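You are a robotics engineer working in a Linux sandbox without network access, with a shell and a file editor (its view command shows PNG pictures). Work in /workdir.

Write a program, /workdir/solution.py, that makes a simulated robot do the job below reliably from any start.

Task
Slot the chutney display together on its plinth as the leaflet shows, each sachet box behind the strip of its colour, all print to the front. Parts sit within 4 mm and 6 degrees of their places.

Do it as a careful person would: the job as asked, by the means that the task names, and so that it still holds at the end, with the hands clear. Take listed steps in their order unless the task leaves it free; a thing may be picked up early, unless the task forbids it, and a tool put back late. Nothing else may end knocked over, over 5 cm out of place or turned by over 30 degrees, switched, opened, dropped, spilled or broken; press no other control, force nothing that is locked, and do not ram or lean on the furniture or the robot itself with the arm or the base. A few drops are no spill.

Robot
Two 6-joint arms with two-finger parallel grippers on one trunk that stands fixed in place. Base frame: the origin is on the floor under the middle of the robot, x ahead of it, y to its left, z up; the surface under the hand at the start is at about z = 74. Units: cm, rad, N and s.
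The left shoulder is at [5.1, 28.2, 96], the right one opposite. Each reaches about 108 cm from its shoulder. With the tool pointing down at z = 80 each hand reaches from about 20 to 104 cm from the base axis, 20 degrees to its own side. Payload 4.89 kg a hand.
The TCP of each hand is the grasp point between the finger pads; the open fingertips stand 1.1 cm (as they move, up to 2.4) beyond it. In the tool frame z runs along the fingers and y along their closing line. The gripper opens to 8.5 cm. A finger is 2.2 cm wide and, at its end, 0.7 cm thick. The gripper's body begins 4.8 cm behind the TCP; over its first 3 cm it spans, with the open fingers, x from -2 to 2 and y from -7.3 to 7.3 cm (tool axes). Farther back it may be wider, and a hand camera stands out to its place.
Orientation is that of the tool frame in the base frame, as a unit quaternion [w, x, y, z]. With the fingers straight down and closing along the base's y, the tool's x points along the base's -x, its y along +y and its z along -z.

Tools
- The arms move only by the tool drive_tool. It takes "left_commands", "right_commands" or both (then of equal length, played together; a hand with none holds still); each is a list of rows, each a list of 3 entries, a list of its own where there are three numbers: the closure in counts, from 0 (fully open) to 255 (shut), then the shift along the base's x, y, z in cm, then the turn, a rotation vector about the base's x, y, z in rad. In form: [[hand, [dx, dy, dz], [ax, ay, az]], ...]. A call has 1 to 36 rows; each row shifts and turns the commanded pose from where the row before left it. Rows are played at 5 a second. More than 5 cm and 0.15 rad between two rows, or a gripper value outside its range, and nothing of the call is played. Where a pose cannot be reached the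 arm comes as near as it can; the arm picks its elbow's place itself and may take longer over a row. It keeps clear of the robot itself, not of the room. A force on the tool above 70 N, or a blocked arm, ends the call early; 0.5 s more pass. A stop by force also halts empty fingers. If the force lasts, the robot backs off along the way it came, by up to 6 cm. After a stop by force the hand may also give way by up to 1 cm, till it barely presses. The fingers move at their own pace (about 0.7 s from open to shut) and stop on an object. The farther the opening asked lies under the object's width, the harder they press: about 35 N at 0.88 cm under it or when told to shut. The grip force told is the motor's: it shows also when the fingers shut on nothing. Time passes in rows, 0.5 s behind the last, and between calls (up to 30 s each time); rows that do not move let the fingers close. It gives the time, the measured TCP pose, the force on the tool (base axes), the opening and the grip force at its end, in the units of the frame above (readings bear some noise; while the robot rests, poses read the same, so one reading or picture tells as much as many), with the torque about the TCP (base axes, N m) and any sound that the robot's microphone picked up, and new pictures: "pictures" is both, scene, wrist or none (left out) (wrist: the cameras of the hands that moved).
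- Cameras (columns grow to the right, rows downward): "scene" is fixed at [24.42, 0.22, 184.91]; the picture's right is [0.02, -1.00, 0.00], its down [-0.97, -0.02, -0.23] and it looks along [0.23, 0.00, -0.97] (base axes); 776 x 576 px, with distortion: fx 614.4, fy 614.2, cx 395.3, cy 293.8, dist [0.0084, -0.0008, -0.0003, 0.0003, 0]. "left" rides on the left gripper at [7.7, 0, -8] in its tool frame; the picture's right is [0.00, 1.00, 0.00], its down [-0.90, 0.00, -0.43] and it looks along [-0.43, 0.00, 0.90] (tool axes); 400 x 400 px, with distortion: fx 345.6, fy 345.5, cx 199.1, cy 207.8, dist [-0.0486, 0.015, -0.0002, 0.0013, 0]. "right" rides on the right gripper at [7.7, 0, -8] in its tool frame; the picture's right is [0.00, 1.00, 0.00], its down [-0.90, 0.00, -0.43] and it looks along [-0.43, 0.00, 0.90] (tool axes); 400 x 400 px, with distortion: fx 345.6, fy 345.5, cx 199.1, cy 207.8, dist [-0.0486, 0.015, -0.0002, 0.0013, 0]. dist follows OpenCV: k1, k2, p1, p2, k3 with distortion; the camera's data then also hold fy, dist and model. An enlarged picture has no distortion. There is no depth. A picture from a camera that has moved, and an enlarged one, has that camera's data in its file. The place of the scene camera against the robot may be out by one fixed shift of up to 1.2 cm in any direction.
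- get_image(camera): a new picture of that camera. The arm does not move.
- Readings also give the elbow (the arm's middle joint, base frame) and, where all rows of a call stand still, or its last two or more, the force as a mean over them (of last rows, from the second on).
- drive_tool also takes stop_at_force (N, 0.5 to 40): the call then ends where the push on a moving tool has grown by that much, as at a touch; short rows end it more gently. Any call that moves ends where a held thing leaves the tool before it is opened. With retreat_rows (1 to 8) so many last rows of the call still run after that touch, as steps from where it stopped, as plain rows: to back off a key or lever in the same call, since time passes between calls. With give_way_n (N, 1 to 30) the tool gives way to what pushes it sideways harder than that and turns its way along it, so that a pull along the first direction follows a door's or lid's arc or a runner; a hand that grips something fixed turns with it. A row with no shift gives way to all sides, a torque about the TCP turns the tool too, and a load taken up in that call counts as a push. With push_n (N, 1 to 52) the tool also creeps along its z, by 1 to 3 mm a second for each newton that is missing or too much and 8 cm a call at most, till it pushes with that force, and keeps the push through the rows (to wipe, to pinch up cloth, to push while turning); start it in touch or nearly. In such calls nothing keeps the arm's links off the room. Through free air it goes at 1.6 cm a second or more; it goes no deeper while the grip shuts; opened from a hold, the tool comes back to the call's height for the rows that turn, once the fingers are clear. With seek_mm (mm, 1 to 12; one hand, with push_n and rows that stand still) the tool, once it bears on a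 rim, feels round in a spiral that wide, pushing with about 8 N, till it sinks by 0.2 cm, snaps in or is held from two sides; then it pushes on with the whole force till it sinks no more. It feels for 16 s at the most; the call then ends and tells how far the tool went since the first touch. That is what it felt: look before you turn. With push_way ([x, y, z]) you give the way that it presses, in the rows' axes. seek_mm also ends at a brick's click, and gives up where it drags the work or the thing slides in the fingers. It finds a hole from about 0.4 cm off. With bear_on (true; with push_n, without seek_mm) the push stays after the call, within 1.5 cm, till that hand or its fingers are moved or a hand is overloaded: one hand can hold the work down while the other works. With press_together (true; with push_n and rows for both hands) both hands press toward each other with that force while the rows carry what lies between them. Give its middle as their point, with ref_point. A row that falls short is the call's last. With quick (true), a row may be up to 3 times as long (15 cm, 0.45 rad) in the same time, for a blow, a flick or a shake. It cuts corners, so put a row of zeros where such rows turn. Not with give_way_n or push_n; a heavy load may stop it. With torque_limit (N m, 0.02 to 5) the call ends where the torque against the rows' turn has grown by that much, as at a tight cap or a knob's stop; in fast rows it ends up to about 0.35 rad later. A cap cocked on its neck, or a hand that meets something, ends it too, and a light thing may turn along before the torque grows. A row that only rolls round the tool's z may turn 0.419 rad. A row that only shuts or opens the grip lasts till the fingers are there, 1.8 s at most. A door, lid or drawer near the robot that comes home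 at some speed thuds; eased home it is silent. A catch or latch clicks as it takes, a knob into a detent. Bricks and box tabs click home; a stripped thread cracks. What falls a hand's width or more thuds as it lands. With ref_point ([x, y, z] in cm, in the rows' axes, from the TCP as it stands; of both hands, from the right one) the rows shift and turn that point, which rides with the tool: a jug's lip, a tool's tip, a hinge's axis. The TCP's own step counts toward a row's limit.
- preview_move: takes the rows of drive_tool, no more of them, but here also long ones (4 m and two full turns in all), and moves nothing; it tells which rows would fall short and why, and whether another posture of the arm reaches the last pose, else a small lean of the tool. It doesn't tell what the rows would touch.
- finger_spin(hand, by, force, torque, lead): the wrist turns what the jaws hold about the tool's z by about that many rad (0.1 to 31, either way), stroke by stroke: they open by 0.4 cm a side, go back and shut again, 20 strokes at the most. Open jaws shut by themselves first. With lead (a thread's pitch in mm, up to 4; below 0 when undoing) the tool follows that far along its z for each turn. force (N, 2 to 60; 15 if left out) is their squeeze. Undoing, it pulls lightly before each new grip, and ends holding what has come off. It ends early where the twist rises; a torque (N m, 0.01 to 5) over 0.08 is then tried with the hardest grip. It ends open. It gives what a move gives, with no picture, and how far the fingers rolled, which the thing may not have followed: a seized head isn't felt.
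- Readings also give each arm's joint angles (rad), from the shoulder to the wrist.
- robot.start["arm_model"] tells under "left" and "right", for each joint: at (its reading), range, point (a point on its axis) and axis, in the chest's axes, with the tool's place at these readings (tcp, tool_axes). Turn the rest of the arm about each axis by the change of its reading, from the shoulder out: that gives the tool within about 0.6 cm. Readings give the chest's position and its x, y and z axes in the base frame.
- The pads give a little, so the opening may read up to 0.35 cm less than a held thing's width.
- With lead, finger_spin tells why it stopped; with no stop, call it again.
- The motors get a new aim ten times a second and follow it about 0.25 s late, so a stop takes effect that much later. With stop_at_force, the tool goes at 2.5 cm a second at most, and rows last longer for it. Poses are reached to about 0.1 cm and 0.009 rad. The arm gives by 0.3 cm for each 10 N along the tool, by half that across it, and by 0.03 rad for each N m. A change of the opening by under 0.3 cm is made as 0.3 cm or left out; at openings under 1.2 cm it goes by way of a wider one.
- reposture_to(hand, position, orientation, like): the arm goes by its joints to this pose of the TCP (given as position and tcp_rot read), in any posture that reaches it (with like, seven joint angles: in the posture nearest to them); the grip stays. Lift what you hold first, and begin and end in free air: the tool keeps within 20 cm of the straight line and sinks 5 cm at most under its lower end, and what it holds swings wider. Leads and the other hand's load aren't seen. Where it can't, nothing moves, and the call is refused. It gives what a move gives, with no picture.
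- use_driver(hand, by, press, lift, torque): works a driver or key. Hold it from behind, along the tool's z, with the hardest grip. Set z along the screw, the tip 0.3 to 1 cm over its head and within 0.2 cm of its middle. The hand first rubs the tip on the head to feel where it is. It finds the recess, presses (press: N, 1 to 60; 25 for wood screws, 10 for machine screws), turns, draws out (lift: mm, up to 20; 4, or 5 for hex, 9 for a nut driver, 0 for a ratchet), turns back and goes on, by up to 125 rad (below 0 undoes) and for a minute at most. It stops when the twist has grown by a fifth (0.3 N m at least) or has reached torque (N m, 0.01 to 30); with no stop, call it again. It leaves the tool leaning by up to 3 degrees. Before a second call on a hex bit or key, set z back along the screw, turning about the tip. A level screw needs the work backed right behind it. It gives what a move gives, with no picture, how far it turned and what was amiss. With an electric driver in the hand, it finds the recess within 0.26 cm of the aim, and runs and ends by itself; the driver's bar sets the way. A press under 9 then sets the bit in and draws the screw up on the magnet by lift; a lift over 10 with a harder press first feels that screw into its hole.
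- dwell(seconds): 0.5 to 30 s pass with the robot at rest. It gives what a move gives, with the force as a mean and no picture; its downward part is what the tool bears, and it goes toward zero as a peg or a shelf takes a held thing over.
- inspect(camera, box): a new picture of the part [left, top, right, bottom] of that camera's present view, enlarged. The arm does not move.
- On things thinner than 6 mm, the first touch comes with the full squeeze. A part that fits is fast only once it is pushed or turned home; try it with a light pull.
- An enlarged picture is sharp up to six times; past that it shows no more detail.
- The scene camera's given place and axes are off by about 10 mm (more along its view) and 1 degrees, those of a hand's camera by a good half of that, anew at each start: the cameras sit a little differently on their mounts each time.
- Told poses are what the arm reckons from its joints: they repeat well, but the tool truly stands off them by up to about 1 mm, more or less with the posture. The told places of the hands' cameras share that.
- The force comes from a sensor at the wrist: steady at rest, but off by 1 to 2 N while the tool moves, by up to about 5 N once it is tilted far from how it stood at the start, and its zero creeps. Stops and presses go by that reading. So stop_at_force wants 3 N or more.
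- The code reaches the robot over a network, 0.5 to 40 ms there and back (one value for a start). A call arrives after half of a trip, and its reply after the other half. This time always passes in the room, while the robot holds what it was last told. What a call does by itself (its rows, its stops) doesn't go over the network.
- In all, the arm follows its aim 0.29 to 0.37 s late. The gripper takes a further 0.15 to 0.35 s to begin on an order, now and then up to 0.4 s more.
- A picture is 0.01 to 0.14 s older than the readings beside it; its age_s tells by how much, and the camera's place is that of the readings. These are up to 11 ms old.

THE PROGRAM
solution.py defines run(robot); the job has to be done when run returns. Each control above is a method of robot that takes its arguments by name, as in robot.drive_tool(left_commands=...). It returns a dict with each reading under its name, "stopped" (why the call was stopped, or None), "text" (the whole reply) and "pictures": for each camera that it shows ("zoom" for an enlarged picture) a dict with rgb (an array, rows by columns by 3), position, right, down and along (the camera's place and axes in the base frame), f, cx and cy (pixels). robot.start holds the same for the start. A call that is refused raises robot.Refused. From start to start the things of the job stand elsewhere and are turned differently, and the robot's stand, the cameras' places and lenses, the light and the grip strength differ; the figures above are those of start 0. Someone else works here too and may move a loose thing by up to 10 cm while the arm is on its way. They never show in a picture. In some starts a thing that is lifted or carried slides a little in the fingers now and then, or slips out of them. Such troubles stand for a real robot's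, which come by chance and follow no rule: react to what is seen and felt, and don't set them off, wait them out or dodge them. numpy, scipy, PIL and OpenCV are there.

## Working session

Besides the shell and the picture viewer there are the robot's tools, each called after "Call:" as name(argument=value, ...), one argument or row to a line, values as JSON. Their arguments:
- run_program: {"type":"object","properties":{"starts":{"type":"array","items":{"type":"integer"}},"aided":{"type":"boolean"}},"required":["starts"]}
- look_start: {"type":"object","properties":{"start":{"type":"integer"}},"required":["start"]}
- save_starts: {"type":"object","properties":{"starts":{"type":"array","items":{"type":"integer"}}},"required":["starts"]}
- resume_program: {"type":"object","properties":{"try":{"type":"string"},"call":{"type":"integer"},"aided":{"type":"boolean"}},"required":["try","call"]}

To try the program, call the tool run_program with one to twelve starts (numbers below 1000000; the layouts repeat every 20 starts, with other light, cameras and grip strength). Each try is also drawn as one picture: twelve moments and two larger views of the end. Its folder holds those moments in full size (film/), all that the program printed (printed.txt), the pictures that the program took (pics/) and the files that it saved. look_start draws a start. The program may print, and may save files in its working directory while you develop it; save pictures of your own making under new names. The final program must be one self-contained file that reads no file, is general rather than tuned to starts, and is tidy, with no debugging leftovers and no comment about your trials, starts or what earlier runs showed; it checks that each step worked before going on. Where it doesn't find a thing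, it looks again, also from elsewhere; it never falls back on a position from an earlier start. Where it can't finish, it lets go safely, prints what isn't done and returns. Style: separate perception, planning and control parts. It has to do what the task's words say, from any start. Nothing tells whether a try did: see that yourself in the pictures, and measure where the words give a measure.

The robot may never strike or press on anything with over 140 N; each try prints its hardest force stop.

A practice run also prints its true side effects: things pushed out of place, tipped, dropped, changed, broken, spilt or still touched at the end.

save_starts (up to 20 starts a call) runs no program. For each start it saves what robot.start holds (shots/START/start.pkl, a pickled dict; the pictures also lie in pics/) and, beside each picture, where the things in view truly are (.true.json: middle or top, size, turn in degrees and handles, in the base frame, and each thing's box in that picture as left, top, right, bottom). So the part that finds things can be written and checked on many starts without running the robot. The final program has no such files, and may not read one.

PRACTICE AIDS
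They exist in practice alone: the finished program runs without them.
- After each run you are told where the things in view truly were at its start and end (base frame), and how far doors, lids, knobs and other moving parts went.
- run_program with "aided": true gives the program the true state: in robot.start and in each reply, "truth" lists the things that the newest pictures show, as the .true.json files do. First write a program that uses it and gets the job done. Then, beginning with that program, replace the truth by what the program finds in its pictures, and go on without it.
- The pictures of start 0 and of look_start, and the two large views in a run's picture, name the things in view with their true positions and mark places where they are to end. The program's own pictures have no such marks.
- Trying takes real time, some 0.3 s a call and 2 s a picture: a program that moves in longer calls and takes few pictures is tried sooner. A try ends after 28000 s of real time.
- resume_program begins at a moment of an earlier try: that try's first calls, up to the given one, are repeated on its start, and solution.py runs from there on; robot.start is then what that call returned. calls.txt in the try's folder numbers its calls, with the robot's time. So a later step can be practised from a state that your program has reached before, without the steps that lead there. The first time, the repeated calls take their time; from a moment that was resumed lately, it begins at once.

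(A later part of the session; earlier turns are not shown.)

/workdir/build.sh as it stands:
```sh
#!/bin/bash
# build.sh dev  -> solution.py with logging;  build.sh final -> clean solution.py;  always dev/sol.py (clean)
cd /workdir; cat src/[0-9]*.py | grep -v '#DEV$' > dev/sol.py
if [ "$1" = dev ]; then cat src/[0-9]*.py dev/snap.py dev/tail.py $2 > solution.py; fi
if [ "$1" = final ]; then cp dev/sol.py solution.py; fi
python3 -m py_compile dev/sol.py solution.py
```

Call:
run_program(
  starts=[35,36,37,38,39,40],
)

```text
start 35: the program ran to its end; ended at 932 s after 587 calls; force stops 0; side effects: none; picture: runs/059_start35/film.png
truly, at the start (base frame, cm): display plinth middle [57.5, -4.1, 75.2], turned -94.0 degrees; stepped rib middle [60.1, 27.2, 84.0], turned -101.0 degrees; stepped rib middle [65.0, 26.3, 84.0], turned -101.0 degrees; stepped rib middle [69.9, 25.4, 84.0], turned -101.0 degrees; display tread middle [42.5, -34.3, 75.6], turned -101.0 degrees; orange front strip middle [45.4, 30.0, 77.6], turned -101.0 degrees; mango sachet box middle [67.5, -29.5, 76.8], turned -88.0 degrees; display tread middle [50.7, -35.8, 75.6], turned -101.0 degrees; green front strip middle [50.3, 29.1, 77.6], turned -101.0 degrees; mint sachet box middle [41.3, 0.5, 76.8], turned -103.0 degrees; display tread middle [58.9, -37.3, 75.6], turned -101.0 degrees; purple front strip middle [40.4, 30.9, 77.6], turned -101.0 degrees; date sachet box middle [72.5, -32.0, 76.8], turned -90.0 degrees; red header board middle [55.2, 28.1, 81.1], turned -101.0 degrees; star flag middle [68.5, -45.3, 85.2], turned -76.0 degrees; board stand middle [55.2, 28.1, 75.0], turned -101.0 degrees
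truly, at the end (base frame, cm): display plinth middle [57.5, -4.1, 75.2], turned -94.0 degrees; stepped rib middle [58.0, 3.3, 83.9], turned -4.0 degrees; stepped rib middle [57.6, -4.1, 83.9], turned -4.0 degrees; stepped rib middle [57.1, -11.6, 83.9], turned -4.0 degrees; display tread middle [51.3, -3.8, 80.6], turned -94.0 degrees; orange front strip middle [48.6, -3.6, 79.8], turned -94.0 degrees; mango sachet box middle [51.2, -3.8, 83.7], turned -94.0 degrees; display tread middle [57.3, -4.2, 85.1], turned -94.0 degrees; green front strip middle [54.6, -4.0, 84.3], turned -94.0 degrees; mint sachet box middle [57.3, -4.1, 88.2], turned -93.0 degrees; display tread middle [63.2, -4.5, 89.6], turned -94.0 degrees; purple front strip middle [60.6, -4.3, 88.8], turned -94.0 degrees; date sachet box middle [63.2, -4.5, 92.7], turned -94.0 degrees; red header board middle [66.5, -4.7, 95.9], turned -94.0 degrees; star flag middle [50.5, -15.6, 85.2], turned -94.0 degrees; coriander sauce bottle middle [51.2, -59.2, 84.2], turned -55.0 degrees
The display is built.

start 36: the program ran to its end; ended at 777 s after 510 calls; force stops 0; side effects: none; picture: runs/059_start36/film.png
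truly, at the start (base frame, cm): display plinth middle [60.3, -5.8, 75.2], turned -93.0 degrees; stepped rib middle [60.9, 24.1, 84.0], turned -84.0 degrees; stepped rib middle [65.9, 24.6, 84.0], turned -84.0 degrees; stepped rib middle [70.9, 25.2, 84.0], turned -84.0 degrees; display tread middle [40.0, -33.1, 75.6], turned -88.0 degrees; orange front strip middle [46.0, 22.5, 77.6], turned -84.0 degrees; mango sachet box middle [65.6, -30.4, 76.8], turned -94.0 degrees; display tread middle [48.3, -32.8, 75.6], turned -88.0 degrees; green front strip middle [51.0, 23.0, 77.6], turned -84.0 degrees; mint sachet box middle [42.2, -7.9, 76.8], turned -61.0 degrees; display tread middle [56.6, -32.5, 75.6], turned -88.0 degrees; date sachet box middle [72.5, -32.0, 76.8], turned -90.0 degrees; red header board middle [56.0, 23.5, 81.1], turned -84.0 degrees; star flag middle [64.5, -46.4, 85.2], turned -104.0 degrees; leaflet middle [84.4, -28.0, 87.3], turned -90.0 degrees; board stand middle [56.0, 23.5, 75.0], turned -84.0 degrees
truly, at the end (base frame, cm): display plinth middle [60.3, -5.8, 75.2], turned -93.0 degrees; stepped rib middle [60.7, 1.6, 83.9], turned -3.0 degrees; stepped rib middle [60.3, -5.9, 83.9], turned -3.0 degrees; stepped rib middle [59.9, -13.4, 83.9], turned -3.0 degrees; display tread middle [54.0, -5.6, 80.6], turned -93.0 degrees; orange front strip middle [51.3, -5.4, 79.8], turned -93.0 degrees; mango sachet box middle [54.1, -5.5, 83.7], turned -93.0 degrees; display tread middle [60.0, -5.9, 85.1], turned -93.0 degrees; green front strip middle [57.3, -5.7, 84.3], turned -93.0 degrees; mint sachet box middle [60.0, -5.9, 88.2], turned -93.0 degrees; display tread middle [66.0, -6.1, 89.6], turned -93.0 degrees; purple front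 strip middle [63.3, -6.0, 88.8], turned -93.0 degrees; date sachet box middle [66.1, -6.1, 92.7], turned -93.0 degrees; red header board middle [69.3, -6.3, 95.9], turned -93.0 degrees; star flag middle [53.3, -17.5, 85.2], turned -93.0 degrees; coriander sauce bottle middle [51.2, -59.2, 84.2], turned -55.0 degrees
The display is built.

start 37: the program ran to its end; ended at 810 s after 531 calls; force stops 0; side effects: none; picture: runs/059_start37/film.png
truly, at the start (base frame, cm): display plinth middle [57.5, 0.0, 75.2], turned -90.0 degrees; stepped rib middle [63.6, 27.7, 84.0], turned -90.0 degrees; stepped rib middle [68.6, 27.7, 84.0], turned -90.0 degrees; stepped rib middle [73.6, 27.7, 84.0], turned -90.0 degrees; display tread middle [40.3, -28.2, 75.6], turned -91.0 degrees; orange front strip middle [48.6, 27.7, 77.6], turned -90.0 degrees; mango sachet box middle [67.3, -24.3, 76.8], turned -93.0 degrees; display tread middle [48.5, -28.4, 75.6], turned -91.0 degrees; green front strip middle [53.6, 27.7, 77.6], turned -90.0 degrees; mint sachet box middle [42.3, -0.1, 76.8], turned -90.0 degrees; display tread middle [56.8, -28.6, 75.6], turned -91.0 degrees; purple front strip middle [43.6, 27.7, 77.6], turned -90.0 degrees; date sachet box middle [72.2, -26.8, 76.8], turned -89.0 degrees; red header board middle [58.6, 27.7, 81.1], turned -90.0 degrees; star flag middle [63.7, -39.8, 85.2], turned -88.0 degrees; board stand middle [58.6, 27.7, 75.0], turned -90.0 degrees
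truly, at the end (base frame, cm): display plinth middle [57.5, 0.0, 75.2], turned -90.0 degrees; stepped rib middle [57.5, 7.5, 83.9], turned 0.0 degrees; stepped rib middle [57.5, 0.0, 83.9], turned 0.0 degrees; stepped rib middle [57.5, -7.5, 83.9], turned 0.0 degrees; display tread middle [51.2, 0.0, 80.6], turned -90.0 degrees; orange front strip middle [48.5, 0.0, 79.8], turned -90.0 degrees; mango sachet box middle [51.1, 0.0, 83.7], turned -90.0 degrees; display tread middle [57.2, 0.0, 85.1], turned -90.0 degrees; green front strip middle [54.5, 0.0, 84.3], turned -90.0 degrees; mint sachet box middle [57.2, 0.0, 88.2], turned -90.0 degrees; display tread middle [63.1, 0.0, 89.6], turned -90.0 degrees; purple front strip middle [60.5, 0.0, 88.8], turned -90.0 degrees; date sachet box middle [63.2, 0.1, 92.7], turned -90.0 degrees; red header board middle [66.5, 0.0, 95.9], turned -90.0 degrees; star flag middle [51.2, -12.0, 85.2], turned -90.0 degrees; coriander sauce bottle middle [51.2, -54.2, 84.2], turned -55.0 degrees
The display is built.

start 38: the program ran to its end; ended at 811 s after 539 calls; force stops 0; side effects: none; picture: runs/059_start38/film.png
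truly, at the start (base frame, cm): display plinth middle [64.8, 4.9, 75.2], turned -92.0 degrees; stepped rib middle [68.1, 33.1, 84.0], turned -97.0 degrees; stepped rib middle [73.1, 32.5, 84.0], turned -97.0 degrees; stepped rib middle [78.0, 31.9, 84.0], turned -97.0 degrees; display tread middle [47.8, -27.1, 75.6], turned -91.0 degrees; orange front strip middle [53.2, 34.9, 77.6], turned -97.0 degrees; mango sachet box middle [72.6, -19.6, 76.8], turned -91.0 degrees; display tread middle [56.1, -27.3, 75.6], turned -91.0 degrees; green front strip middle [58.2, 34.3, 77.6], turned -97.0 degrees; mint sachet box middle [44.9, 10.0, 76.8], turned -80.0 degrees; display tread middle [64.4, -27.5, 75.6], turned -91.0 degrees; purple front strip middle [48.2, 35.5, 77.6], turned -97.0 degrees; date sachet box middle [77.5, -22.0, 76.8], turned -90.0 degrees; red header board middle [63.1, 33.7, 81.1], turned -97.0 degrees; star flag middle [75.2, -35.8, 85.2], turned -89.0 degrees; tread rest middle [56.1, -27.3, 74.7], turned -91.0 degrees
truly, at the end (base frame, cm): display plinth middle [64.8, 4.9, 75.2], turned -92.0 degrees; stepped rib middle [65.0, 12.4, 83.9], turned -2.0 degrees; stepped rib middle [64.7, 4.9, 83.9], turned -2.0 degrees; stepped rib middle [64.5, -2.6, 83.9], turned -2.0 degrees; display tread middle [58.5, 5.1, 80.6], turned -92.0 degrees; orange front strip middle [55.8, 5.2, 79.8], turned -92.0 degrees; mango sachet box middle [58.5, 5.1, 83.7], turned -92.0 degrees; display tread middle [64.5, 4.9, 85.1], turned -92.0 degrees; green front strip middle [61.8, 4.9, 84.3], turned -92.0 degrees; mint sachet box middle [64.4, 4.8, 88.2], turned -92.0 degrees; display tread middle [70.5, 4.7, 89.6], turned -92.0 degrees; purple front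 strip middle [67.8, 4.8, 88.8], turned -92.0 degrees; date sachet box middle [70.4, 4.6, 92.7], turned -92.0 degrees; red header board middle [73.7, 4.5, 95.9], turned -92.0 degrees; star flag middle [58.0, -6.9, 85.2], turned -92.0 degrees; coriander sauce bottle middle [56.2, -49.2, 84.2], turned -55.0 degrees
The display is built.

start 39: the program ran to its end; ended at 812 s after 552 calls; force stops 0; side effects: none; picture: runs/059_start39/film.png
truly, at the start (base frame, cm): display plinth middle [55.8, -7.0, 75.2], turned -84.0 degrees; stepped rib middle [61.7, 22.3, 84.0], turned -92.0 degrees; stepped rib middle [66.7, 22.2, 84.0], turned -92.0 degrees; stepped rib middle [71.7, 22.0, 84.0], turned -92.0 degrees; display tread middle [37.9, -35.6, 75.6], turned -87.0 degrees; orange front strip middle [46.7, 22.7, 77.6], turned -92.0 degrees; mango sachet box middle [62.3, -32.3, 76.8], turned -92.0 degrees; display tread middle [46.2, -35.2, 75.6], turned -87.0 degrees; green front strip middle [51.7, 22.6, 77.6], turned -92.0 degrees; mint sachet box middle [35.7, -6.1, 76.8], turned -84.0 degrees; display tread middle [54.5, -34.8, 75.6], turned -87.0 degrees; purple front strip middle [41.7, 22.9, 77.6], turned -92.0 degrees; date sachet box middle [67.5, -37.0, 76.8], turned -90.0 degrees; red header board middle [56.7, 22.4, 81.1], turned -92.0 degrees; star flag middle [62.7, -49.1, 85.2], turned -78.0 degrees; leaflet middle [79.4, -33.0, 87.3], turned -90.0 degrees
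truly, at the end (base frame, cm): display plinth middle [55.8, -7.1, 75.2], turned -85.0 degrees; stepped rib middle [55.1, 0.4, 83.9], turned 5.0 degrees; stepped rib middle [55.8, -7.0, 83.9], turned 5.0 degrees; stepped rib middle [56.5, -14.5, 83.9], turned 5.0 degrees; display tread middle [49.6, -7.6, 80.6], turned -85.0 degrees; orange front strip middle [46.9, -7.8, 79.8], turned -84.0 degrees; mango sachet box middle [49.5, -7.6, 83.7], turned -84.0 degrees; display tread middle [55.6, -7.1, 85.1], turned -84.0 degrees; green front strip middle [52.9, -7.3, 84.3], turned -84.0 degrees; mint sachet box middle [55.5, -7.0, 88.2], turned -84.0 degrees; display tread middle [61.5, -6.5, 89.6], turned -84.0 degrees; purple front strip middle [58.8, -6.7, 88.8], turned -84.0 degrees; date sachet box middle [61.4, -6.5, 92.7], turned -84.0 degrees; red header board middle [64.8, -6.2, 95.9], turned -84.0 degrees; star flag middle [50.7, -19.6, 85.2], turned -85.0 degrees; coriander sauce bottle middle [46.2, -64.2, 84.2], turned -55.0 degrees
The display is built.

start 40: the program ran to its end; ended at 1070 s after 665 calls; force stops 0; side effects: none; picture: runs/059_start40/film.png
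truly, at the start (base frame, cm): display plinth middle [53.8, 4.0, 75.2], turned -91.0 degrees; stepped rib middle [62.3, 39.2, 84.0], turned -80.0 degrees; stepped rib middle [67.2, 40.1, 84.0], turned -80.0 degrees; stepped rib middle [72.1, 40.9, 84.0], turned -80.0 degrees; display tread middle [36.8, -25.5, 75.6], turned -93.0 degrees; orange front strip middle [47.5, 36.5, 77.6], turned -80.0 degrees; mango sachet box middle [63.1, -20.5, 76.8], turned -91.0 degrees; display tread middle [45.1, -25.8, 75.6], turned -93.0 degrees; green front strip middle [52.4, 37.4, 77.6], turned -80.0 degrees; mint sachet box middle [38.5, 1.6, 76.8], turned -94.0 degrees; display tread middle [53.3, -26.2, 75.6], turned -93.0 degrees; purple front strip middle [42.6, 35.6, 77.6], turned -80.0 degrees; date sachet box middle [67.5, -22.0, 76.8], turned -90.0 degrees; red header board middle [57.3, 38.3, 81.1], turned -80.0 degrees; star flag middle [60.8, -35.6, 85.2], turned -88.0 degrees; leaflet middle [79.4, -18.0, 87.3], turned -90.0 degrees
truly, at the end (base frame, cm): display plinth middle [53.8, 4.0, 75.2], turned -91.0 degrees; stepped rib middle [54.0, 11.5, 83.9], turned -1.0 degrees; stepped rib middle [53.9, 4.0, 83.9], turned -1.0 degrees; stepped rib middle [53.8, -3.5, 83.9], turned -1.0 degrees; display tread middle [47.6, 4.1, 80.6], turned -91.0 degrees; orange front strip middle [44.9, 4.1, 79.8], turned -91.0 degrees; mango sachet box middle [47.6, 4.2, 83.7], turned -91.0 degrees; display tread middle [53.6, 4.0, 85.1], turned -91.0 degrees; green front strip middle [50.9, 4.1, 84.3], turned -91.0 degrees; mint sachet box middle [53.6, 4.0, 88.2], turned -91.0 degrees; display tread middle [59.6, 3.9, 89.6], turned -91.0 degrees; purple front strip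 middle [56.9, 4.0, 88.8], turned -91.0 degrees; date sachet box middle [59.6, 3.9, 92.7], turned -90.0 degrees; red header board middle [62.9, 3.9, 95.9], turned -91.0 degrees; star flag middle [47.4, -7.9, 85.2], turned -91.0 degrees; coriander sauce bottle middle [46.2, -49.2, 84.2], turned -55.0 degrees
The display is built.
```

```bash
cd /workdir && cmp solution.py dev/sol.py && cmp solution.py runs/059_start35/solution.py && echo same; ls runs/059_start40 runs/059_start40/film | tr '\n' ' '; head -c 600 runs/059_start40/calls.txt; echo; for d in runs/059*; do echo $d $(wc -l < $d/calls.txt) $(grep -c "left the tool" $d/calls.txt); done
cat > dev/check.py <<'E'
import re,sys,numpy as np
# reads 'START: end line' text; prints each part's worst offset from its place in the plinth's frame
PL={'display tread':[(0,-6.3,5.4),(0,-0.3,9.9),(0,5.7,14.4)],'stepped rib':[(-7.5,0,8.7),(0,0,8.7),(7.5,0,8.7)],
'orange front strip':[(0,-9,4.55)],'green front strip':[(0,-3,9.05)],'purple front strip':[(0,3,13.55)],
'mango sachet box':[(0,-6.3,8.45)],'mint sachet box':[(0,-0.3,12.95)],'date sachet box':[(0,5.7,17.45)],'red header board':[(0,9,20.65)],'star flag':[(12,-6.15,9.95)]}
for line in sys.stdin:
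    if ':' not in line: continue
    tag,rest=line.split(':',1)
    T=[(n.strip(),np.array(eval(c)),float(y)) for n,c,y in re.findall(r'([a-z ]+) middle (\[.*?\]), turned (\S+)',rest)]
    _,p,yaw=T[0]; best=None
    for dy in np.linspace(-.5,.5,11):
        a=np.radians(yaw+dy); R=np.array([[np.cos(a),np.sin(a),0],[-np.sin(a),np.cos(a),0],[0,0,1]])
        e=[(min(np.linalg.norm(R@(c-p)-q) for q in PL[n]),n,abs((y-yaw-90*(n=='stepped rib')+180)%360-180)) for n,c,y in T if n in PL]
        s=sum(x[0]**2 for x in e)
        if best is None or s<best[0]: best=(s,e)
    e=best[1]; print(tag,len(e),'parts; worst %.2f cm (%s); worst turn %.0f'%(*max(e)[:2],max(x[2] for x in e)))
E
python3 dev/check.py <<'E'
35: display plinth middle [57.5, -4.1, 75.2], turned -94.0 degrees; stepped rib middle [58.0, 3.3, 83.9], turned -4.0 degrees; stepped rib middle [57.6, -4.1, 83.9], turned -4.0 degrees; stepped rib middle [57.1, -11.6, 83.9], turned -4.0 degrees; display tread middle [51.3, -3.8, 80.6], turned -94.0 degrees; orange front strip middle [48.6, -3.6, 79.8], turned -94.0 degrees; mango sachet box middle [51.2, -3.8, 83.7], turned -94.0 degrees; display tread middle [57.3, -4.2, 85.1], turned -94.0 degrees; green front strip middle [54.6, -4.0, 84.3], turned -94.0 degrees; mint sachet box middle [57.3, -4.1, 88.2], turned -93.0 degrees; display tread middle [63.2, -4.5, 89.6], turned -94.0 degrees; purple front strip middle [60.6, -4.3, 88.8], turned -94.0 degrees; date sachet box middle [63.2, -4.5, 92.7], turned -94.0 degrees; red header board middle [66.5, -4.7, 95.9], turned -94.0 degrees; star flag middle [50.5, -15.6, 85.2], turned -94.0 degrees
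36: display plinth middle [60.3, -5.8, 75.2], turned -93.0 degrees; stepped rib middle [60.7, 1.6, 83.9], turned -3.0 degrees; stepped rib middle [60.3, -5.9, 83.9], turned -3.0 degrees; stepped rib middle [59.9, -13.4, 83.9], turned -3.0 degrees; display tread middle [54.0, -5.6, 80.6], turned -93.0 degrees; orange front strip middle [51.3, -5.4, 79.8], turned -93.0 degrees; mango sachet box middle [54.1, -5.5, 83.7], turned -93.0 degrees; display tread middle [60.0, -5.9, 85.1], turned -93.0 degrees; green front strip middle [57.3, -5.7, 84.3], turned -93.0 degrees; mint sachet box middle [60.0, -5.9, 88.2], turned -93.0 degrees; display tread middle [66.0, -6.1, 89.6], turned -93.0 degrees; purple front strip middle [63.3, -6.0, 88.8], turned -93.0 degrees; date sachet box middle [66.1, -6.1, 92.7], turned -93.0 degrees; red header board middle [69.3, -6.3, 95.9], turned -93.0 degrees; star flag middle [53.3, -17.5, 85.2], turned -93.0 degrees
37: display plinth middle [57.5, 0.0, 75.2], turned -90.0 degrees; stepped rib middle [57.5, 7.5, 83.9], turned 0.0 degrees; stepped rib middle [57.5, 0.0, 83.9], turned 0.0 degrees; stepped rib middle [57.5, -7.5, 83.9], turned 0.0 degrees; display tread middle [51.2, 0.0, 80.6], turned -90.0 degrees; orange front strip middle [48.5, 0.0, 79.8], turned -90.0 degrees; mango sachet box middle [51.1, 0.0, 83.7], turned -90.0 degrees; display tread middle [57.2, 0.0, 85.1], turned -90.0 degrees; green front strip middle [54.5, 0.0, 84.3], turned -90.0 degrees; mint sachet box middle [57.2, 0.0, 88.2], turned -90.0 degrees; display tread middle [63.1, 0.0, 89.6], turned -90.0 degrees; purple front strip middle [60.5, 0.0, 88.8], turned -90.0 degrees; date sachet box middle [63.2, 0.1, 92.7], turned -90.0 degrees; red header board middle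 [66.5, 0.0, 95.9], turned -90.0 degrees; star flag middle [51.2, -12.0, 85.2], turned -90.0 degrees
38: display plinth middle [64.8, 4.9, 75.2], turned -92.0 degrees; stepped rib middle [65.0, 12.4, 83.9], turned -2.0 degrees; stepped rib middle [64.7, 4.9, 83.9], turned -2.0 degrees; stepped rib middle [64.5, -2.6, 83.9], turned -2.0 degrees; display tread middle [58.5, 5.1, 80.6], turned -92.0 degrees; orange front strip middle [55.8, 5.2, 79.8], turned -92.0 degrees; mango sachet box middle [58.5, 5.1, 83.7], turned -92.0 degrees; display tread middle [64.5, 4.9, 85.1], turned -92.0 degrees; green front strip middle [61.8, 4.9, 84.3], turned -92.0 degrees; mint sachet box middle [64.4, 4.8, 88.2], turned -92.0 degrees; display tread middle [70.5, 4.7, 89.6], turned -92.0 degrees; purple front strip middle [67.8, 4.8, 88.8], turned -92.0 degrees; date sachet box middle [70.4, 4.6, 92.7], turned -92.0 degrees; red header board middle [73.7, 4.5, 95.9], turned -92.0 degrees; star flag middle [58.0, -6.9, 85.2], turned -92.0 degrees
39: display plinth middle [55.8, -7.1, 75.2], turned -85.0 degrees; stepped rib middle [55.1, 0.4, 83.9], turned 5.0 degrees; stepped rib middle [55.8, -7.0, 83.9], turned 5.0 degrees; stepped rib middle [56.5, -14.5, 83.9], turned 5.0 degrees; display tread middle [49.6, -7.6, 80.6], turned -85.0 degrees; orange front strip middle [46.9, -7.8, 79.8], turned -84.0 degrees; mango sachet box middle [49.5, -7.6, 83.7], turned -84.0 degrees; display tread middle [55.6, -7.1, 85.1], turned -84.0 degrees; green front strip middle [52.9, -7.3, 84.3], turned -84.0 degrees; mint sachet box middle [55.5, -7.0, 88.2], turned -84.0 degrees; display tread middle [61.5, -6.5, 89.6], turned -84.0 degrees; purple front strip middle [58.8, -6.7, 88.8], turned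 -84.0 degrees; date sachet box middle [61.4, -6.5, 92.7], turned -84.0 degrees; red header board middle [64.8, -6.2, 95.9], turned -84.0 degrees; star flag middle [50.7, -19.6, 85.2], turned -85.0 degrees
40: display plinth middle [53.8, 4.0, 75.2], turned -91.0 degrees; stepped rib middle [54.0, 11.5, 83.9], turned -1.0 degrees; stepped rib middle [53.9, 4.0, 83.9], turned -1.0 degrees; stepped rib middle [53.8, -3.5, 83.9], turned -1.0 degrees; display tread middle [47.6, 4.1, 80.6], turned -91.0 degrees; orange front strip middle [44.9, 4.1, 79.8], turned -91.0 degrees; mango sachet box middle [47.6, 4.2, 83.7], turned -91.0 degrees; display tread middle [53.6, 4.0, 85.1], turned -91.0 degrees; green front strip middle [50.9, 4.1, 84.3], turned -91.0 degrees; mint sachet box middle [53.6, 4.0, 88.2], turned -91.0 degrees; display tread middle [59.6, 3.9, 89.6], turned -91.0 degrees; purple front strip middle [56.9, 4.0, 88.8], turned -91.0 degrees; date sachet box middle [59.6, 3.9, 92.7], turned -90.0 degrees; red header board middle [62.9, 3.9, 95.9], turned -91.0 degrees; star flag middle [47.4, -7.9, 85.2], turned -91.0 degrees
E
```

```text
same
runs/059_start40: calls.txt film film.png pics printed.txt solution.py  runs/059_start40/film: 00_0s.png 01_40s.png 02_87s.png 03_117s.png 04_171s.png 05_247s.png 06_345s.png 07_485s.png 08_670s.png 09_784s.png 10_919s.png 11_1070s.png 1 0.1 s preview_move
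2 2.3 s drive_tool
3 2.3 s preview_move
4 4.3 s drive_tool
5 6.5 s drive_tool
6 6.6 s preview_move
7 6.6 s preview_move
8 8.6 s drive_tool
9 8.6 s get_image
10 9.0 s preview_move
11 10.7 s drive_tool
12 10.7 s get_image
13 10.7 s preview_move
14 12.7 s drive_tool
15 12.7 s get_image
16 12.8 s preview_move
17 16.3 s drive_tool
18 16.3 s get_image
19 16.3 s preview_move
20 20.8 s drive_tool
21 20.8 s get_image
22 20.8 s preview_move
23 23.8 s drive_tool
24 23.8 s get_image
25 23.9 s preview_move
26 26.9 s drive_tool
27 26.9 s get_image
28 31.6 s drive_tool
29 31.7 s preview_
runs/059_start35 587 0
runs/059_start36 510 0
runs/059_start37 531 0
runs/059_start38 539 0
runs/059_start39 552 0
runs/059_start40 665 0
35 14 parts; worst 0.15 cm (display tread); worst turn 1
36 14 parts; worst 0.22 cm (star flag); worst turn 0
37 14 parts; worst 0.14 cm (star flag); worst turn 0
38 14 parts; worst 0.19 cm (star flag); worst turn 0
39 14 parts; worst 0.14 cm (orange front strip); worst turn 1
40 14 parts; worst 0.15 cm (mango sachet box); worst turn 1
```

View /workdir/runs/059_start40/film.png

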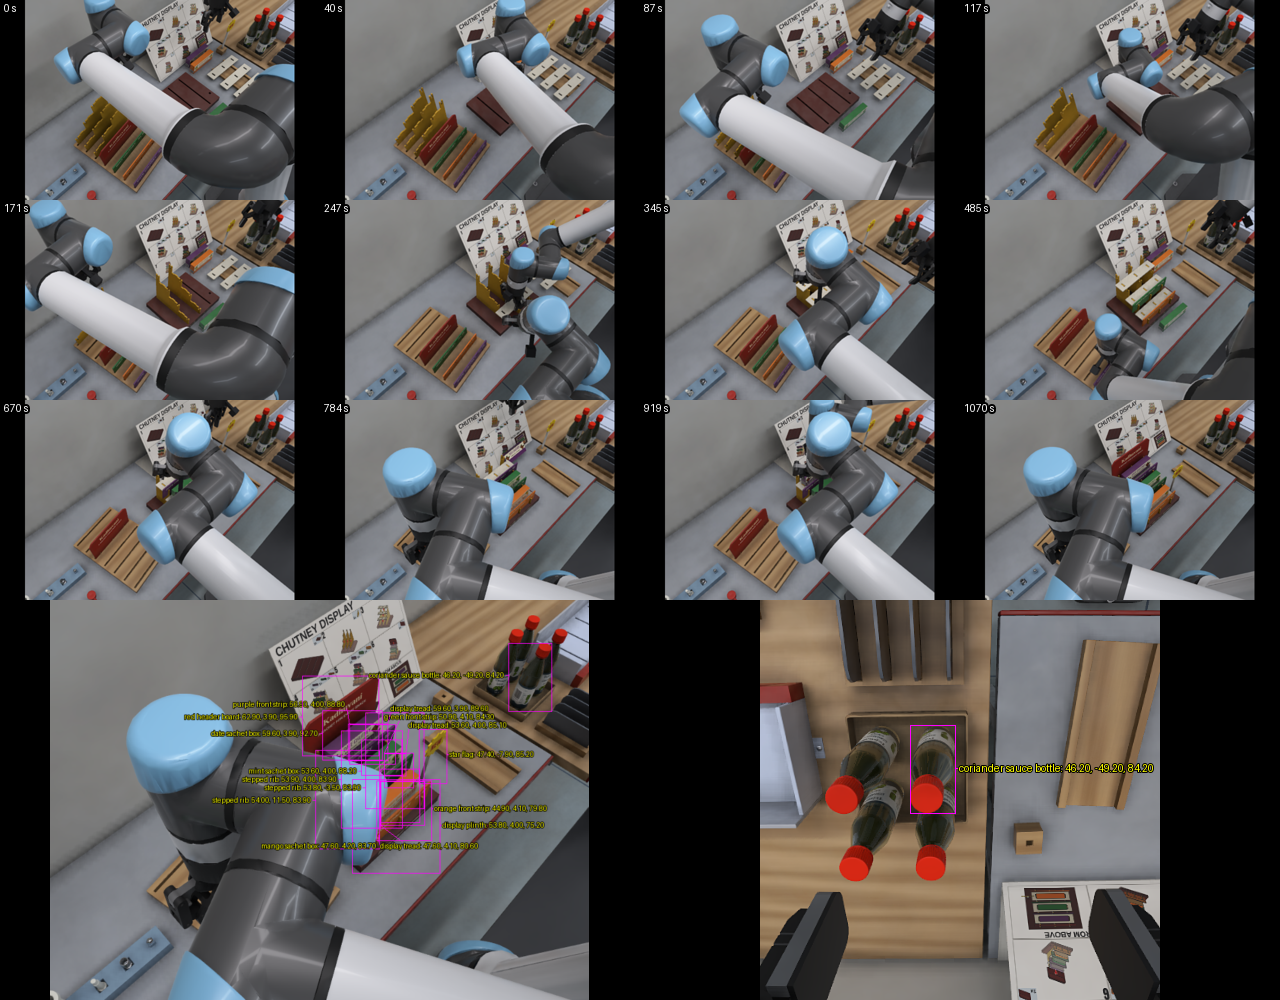

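```bash
cd /workdir && cat > dev/rounds.py <<'E'
import sys,glob,os,cv2,numpy as np
# finds runs of >=4 plain pictures with a move between each (a look round a stray part) after the survey
ims=[]
for d in sorted(glob.glob('/workdir/runs/%s_*'%sys.argv[1])):
    C=[l.split() for l in open(d+'/calls.txt')]; C=[(int(c[0]),float(c[1]),c[3]) for c in C if c[3]!='preview_move']
    s=''.join({'drive_tool':'d','get_image':'g','inspect':'i'}.get(c[2],'o') for c in C)
    pics=sorted(f for f in os.listdir(d+'/pics') if f.endswith('.png')); import re; ev=[]
    for m in re.finditer('(dg){4,}',s):
        t=C[m.start()][1]
        if t>85:
            k=sum(ch in 'gi' for ch in s[:m.start()+6]); ev.append(round(t))
            off=len(pics)-sum(ch in 'gi' for ch in s)
            im=cv2.resize(cv2.imread(d+'/pics/'+pics[off+k-1]),(330,330)); cv2.putText(im,'%s t=%d'%(d.split('_')[-1],t),(4,18),0,.6,(0,255,255),2); ims.append(im)
    print(d.split('/')[-1],'end',C[-1][1],'looks round at',ev)
if ims:
    ims+=[np.zeros_like(ims[0])]*(-len(ims)%5 if len(ims)>5 else 0); cv2.imwrite('/tmp/a.png',np.vstack([np.hstack(ims[i:i+5]) for i in range(0,len(ims),5)]))
E
python3 dev/rounds.py 059; ls runs/059_start40/pics | head -8 | tr '\n' ' '
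```

```text
059_start35 end 931.6 looks round at [464, 711]
059_start36 end 776.8 looks round at []
059_start37 end 809.9 looks round at []
059_start38 end 810.8 looks round at []
059_start39 end 812.1 looks round at []
059_start40 end 1070.2 looks round at [594, 704, 754, 803, 860, 978]
000_left.json 000_left.png 000_right.json 000_right.png 000_scene.json 000_scene.png 010_right.json 010_right.png 
```

View /tmp/a.png

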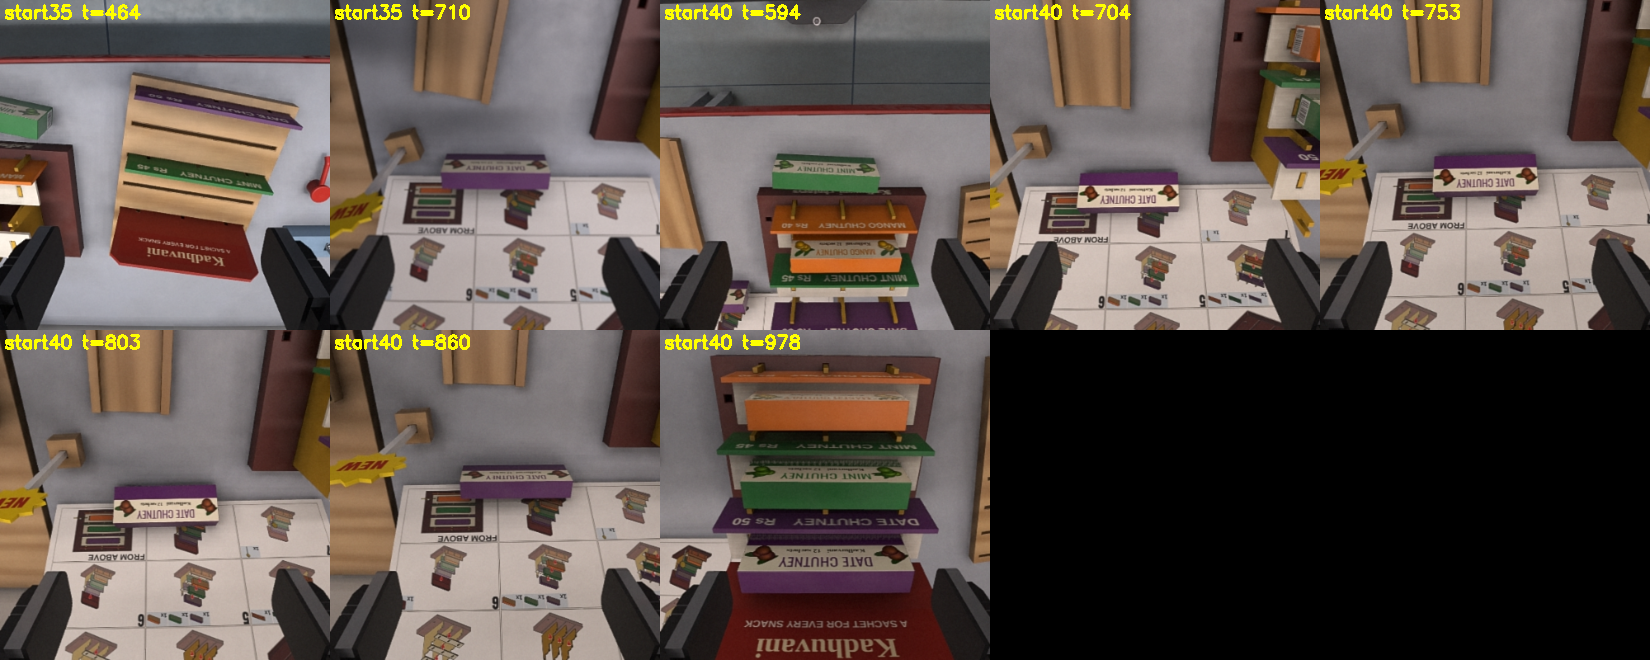

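```bash
cd /workdir && cp solution.py /tmp/sol_before.py && ./build.sh final && cmp solution.py /tmp/sol_before.py && echo same && md5sum solution.py && wc -l solution.py && grep -n "DEV\|truth" solution.py | head; ls runs | tail -8
```

```text
same
ad8ca446ec21efdcf1a4db3bd4bfc5a1  solution.py
2673 solution.py
057_start7
058_start16
059_start35
059_start36
059_start37
059_start38
059_start39
059_start40
```

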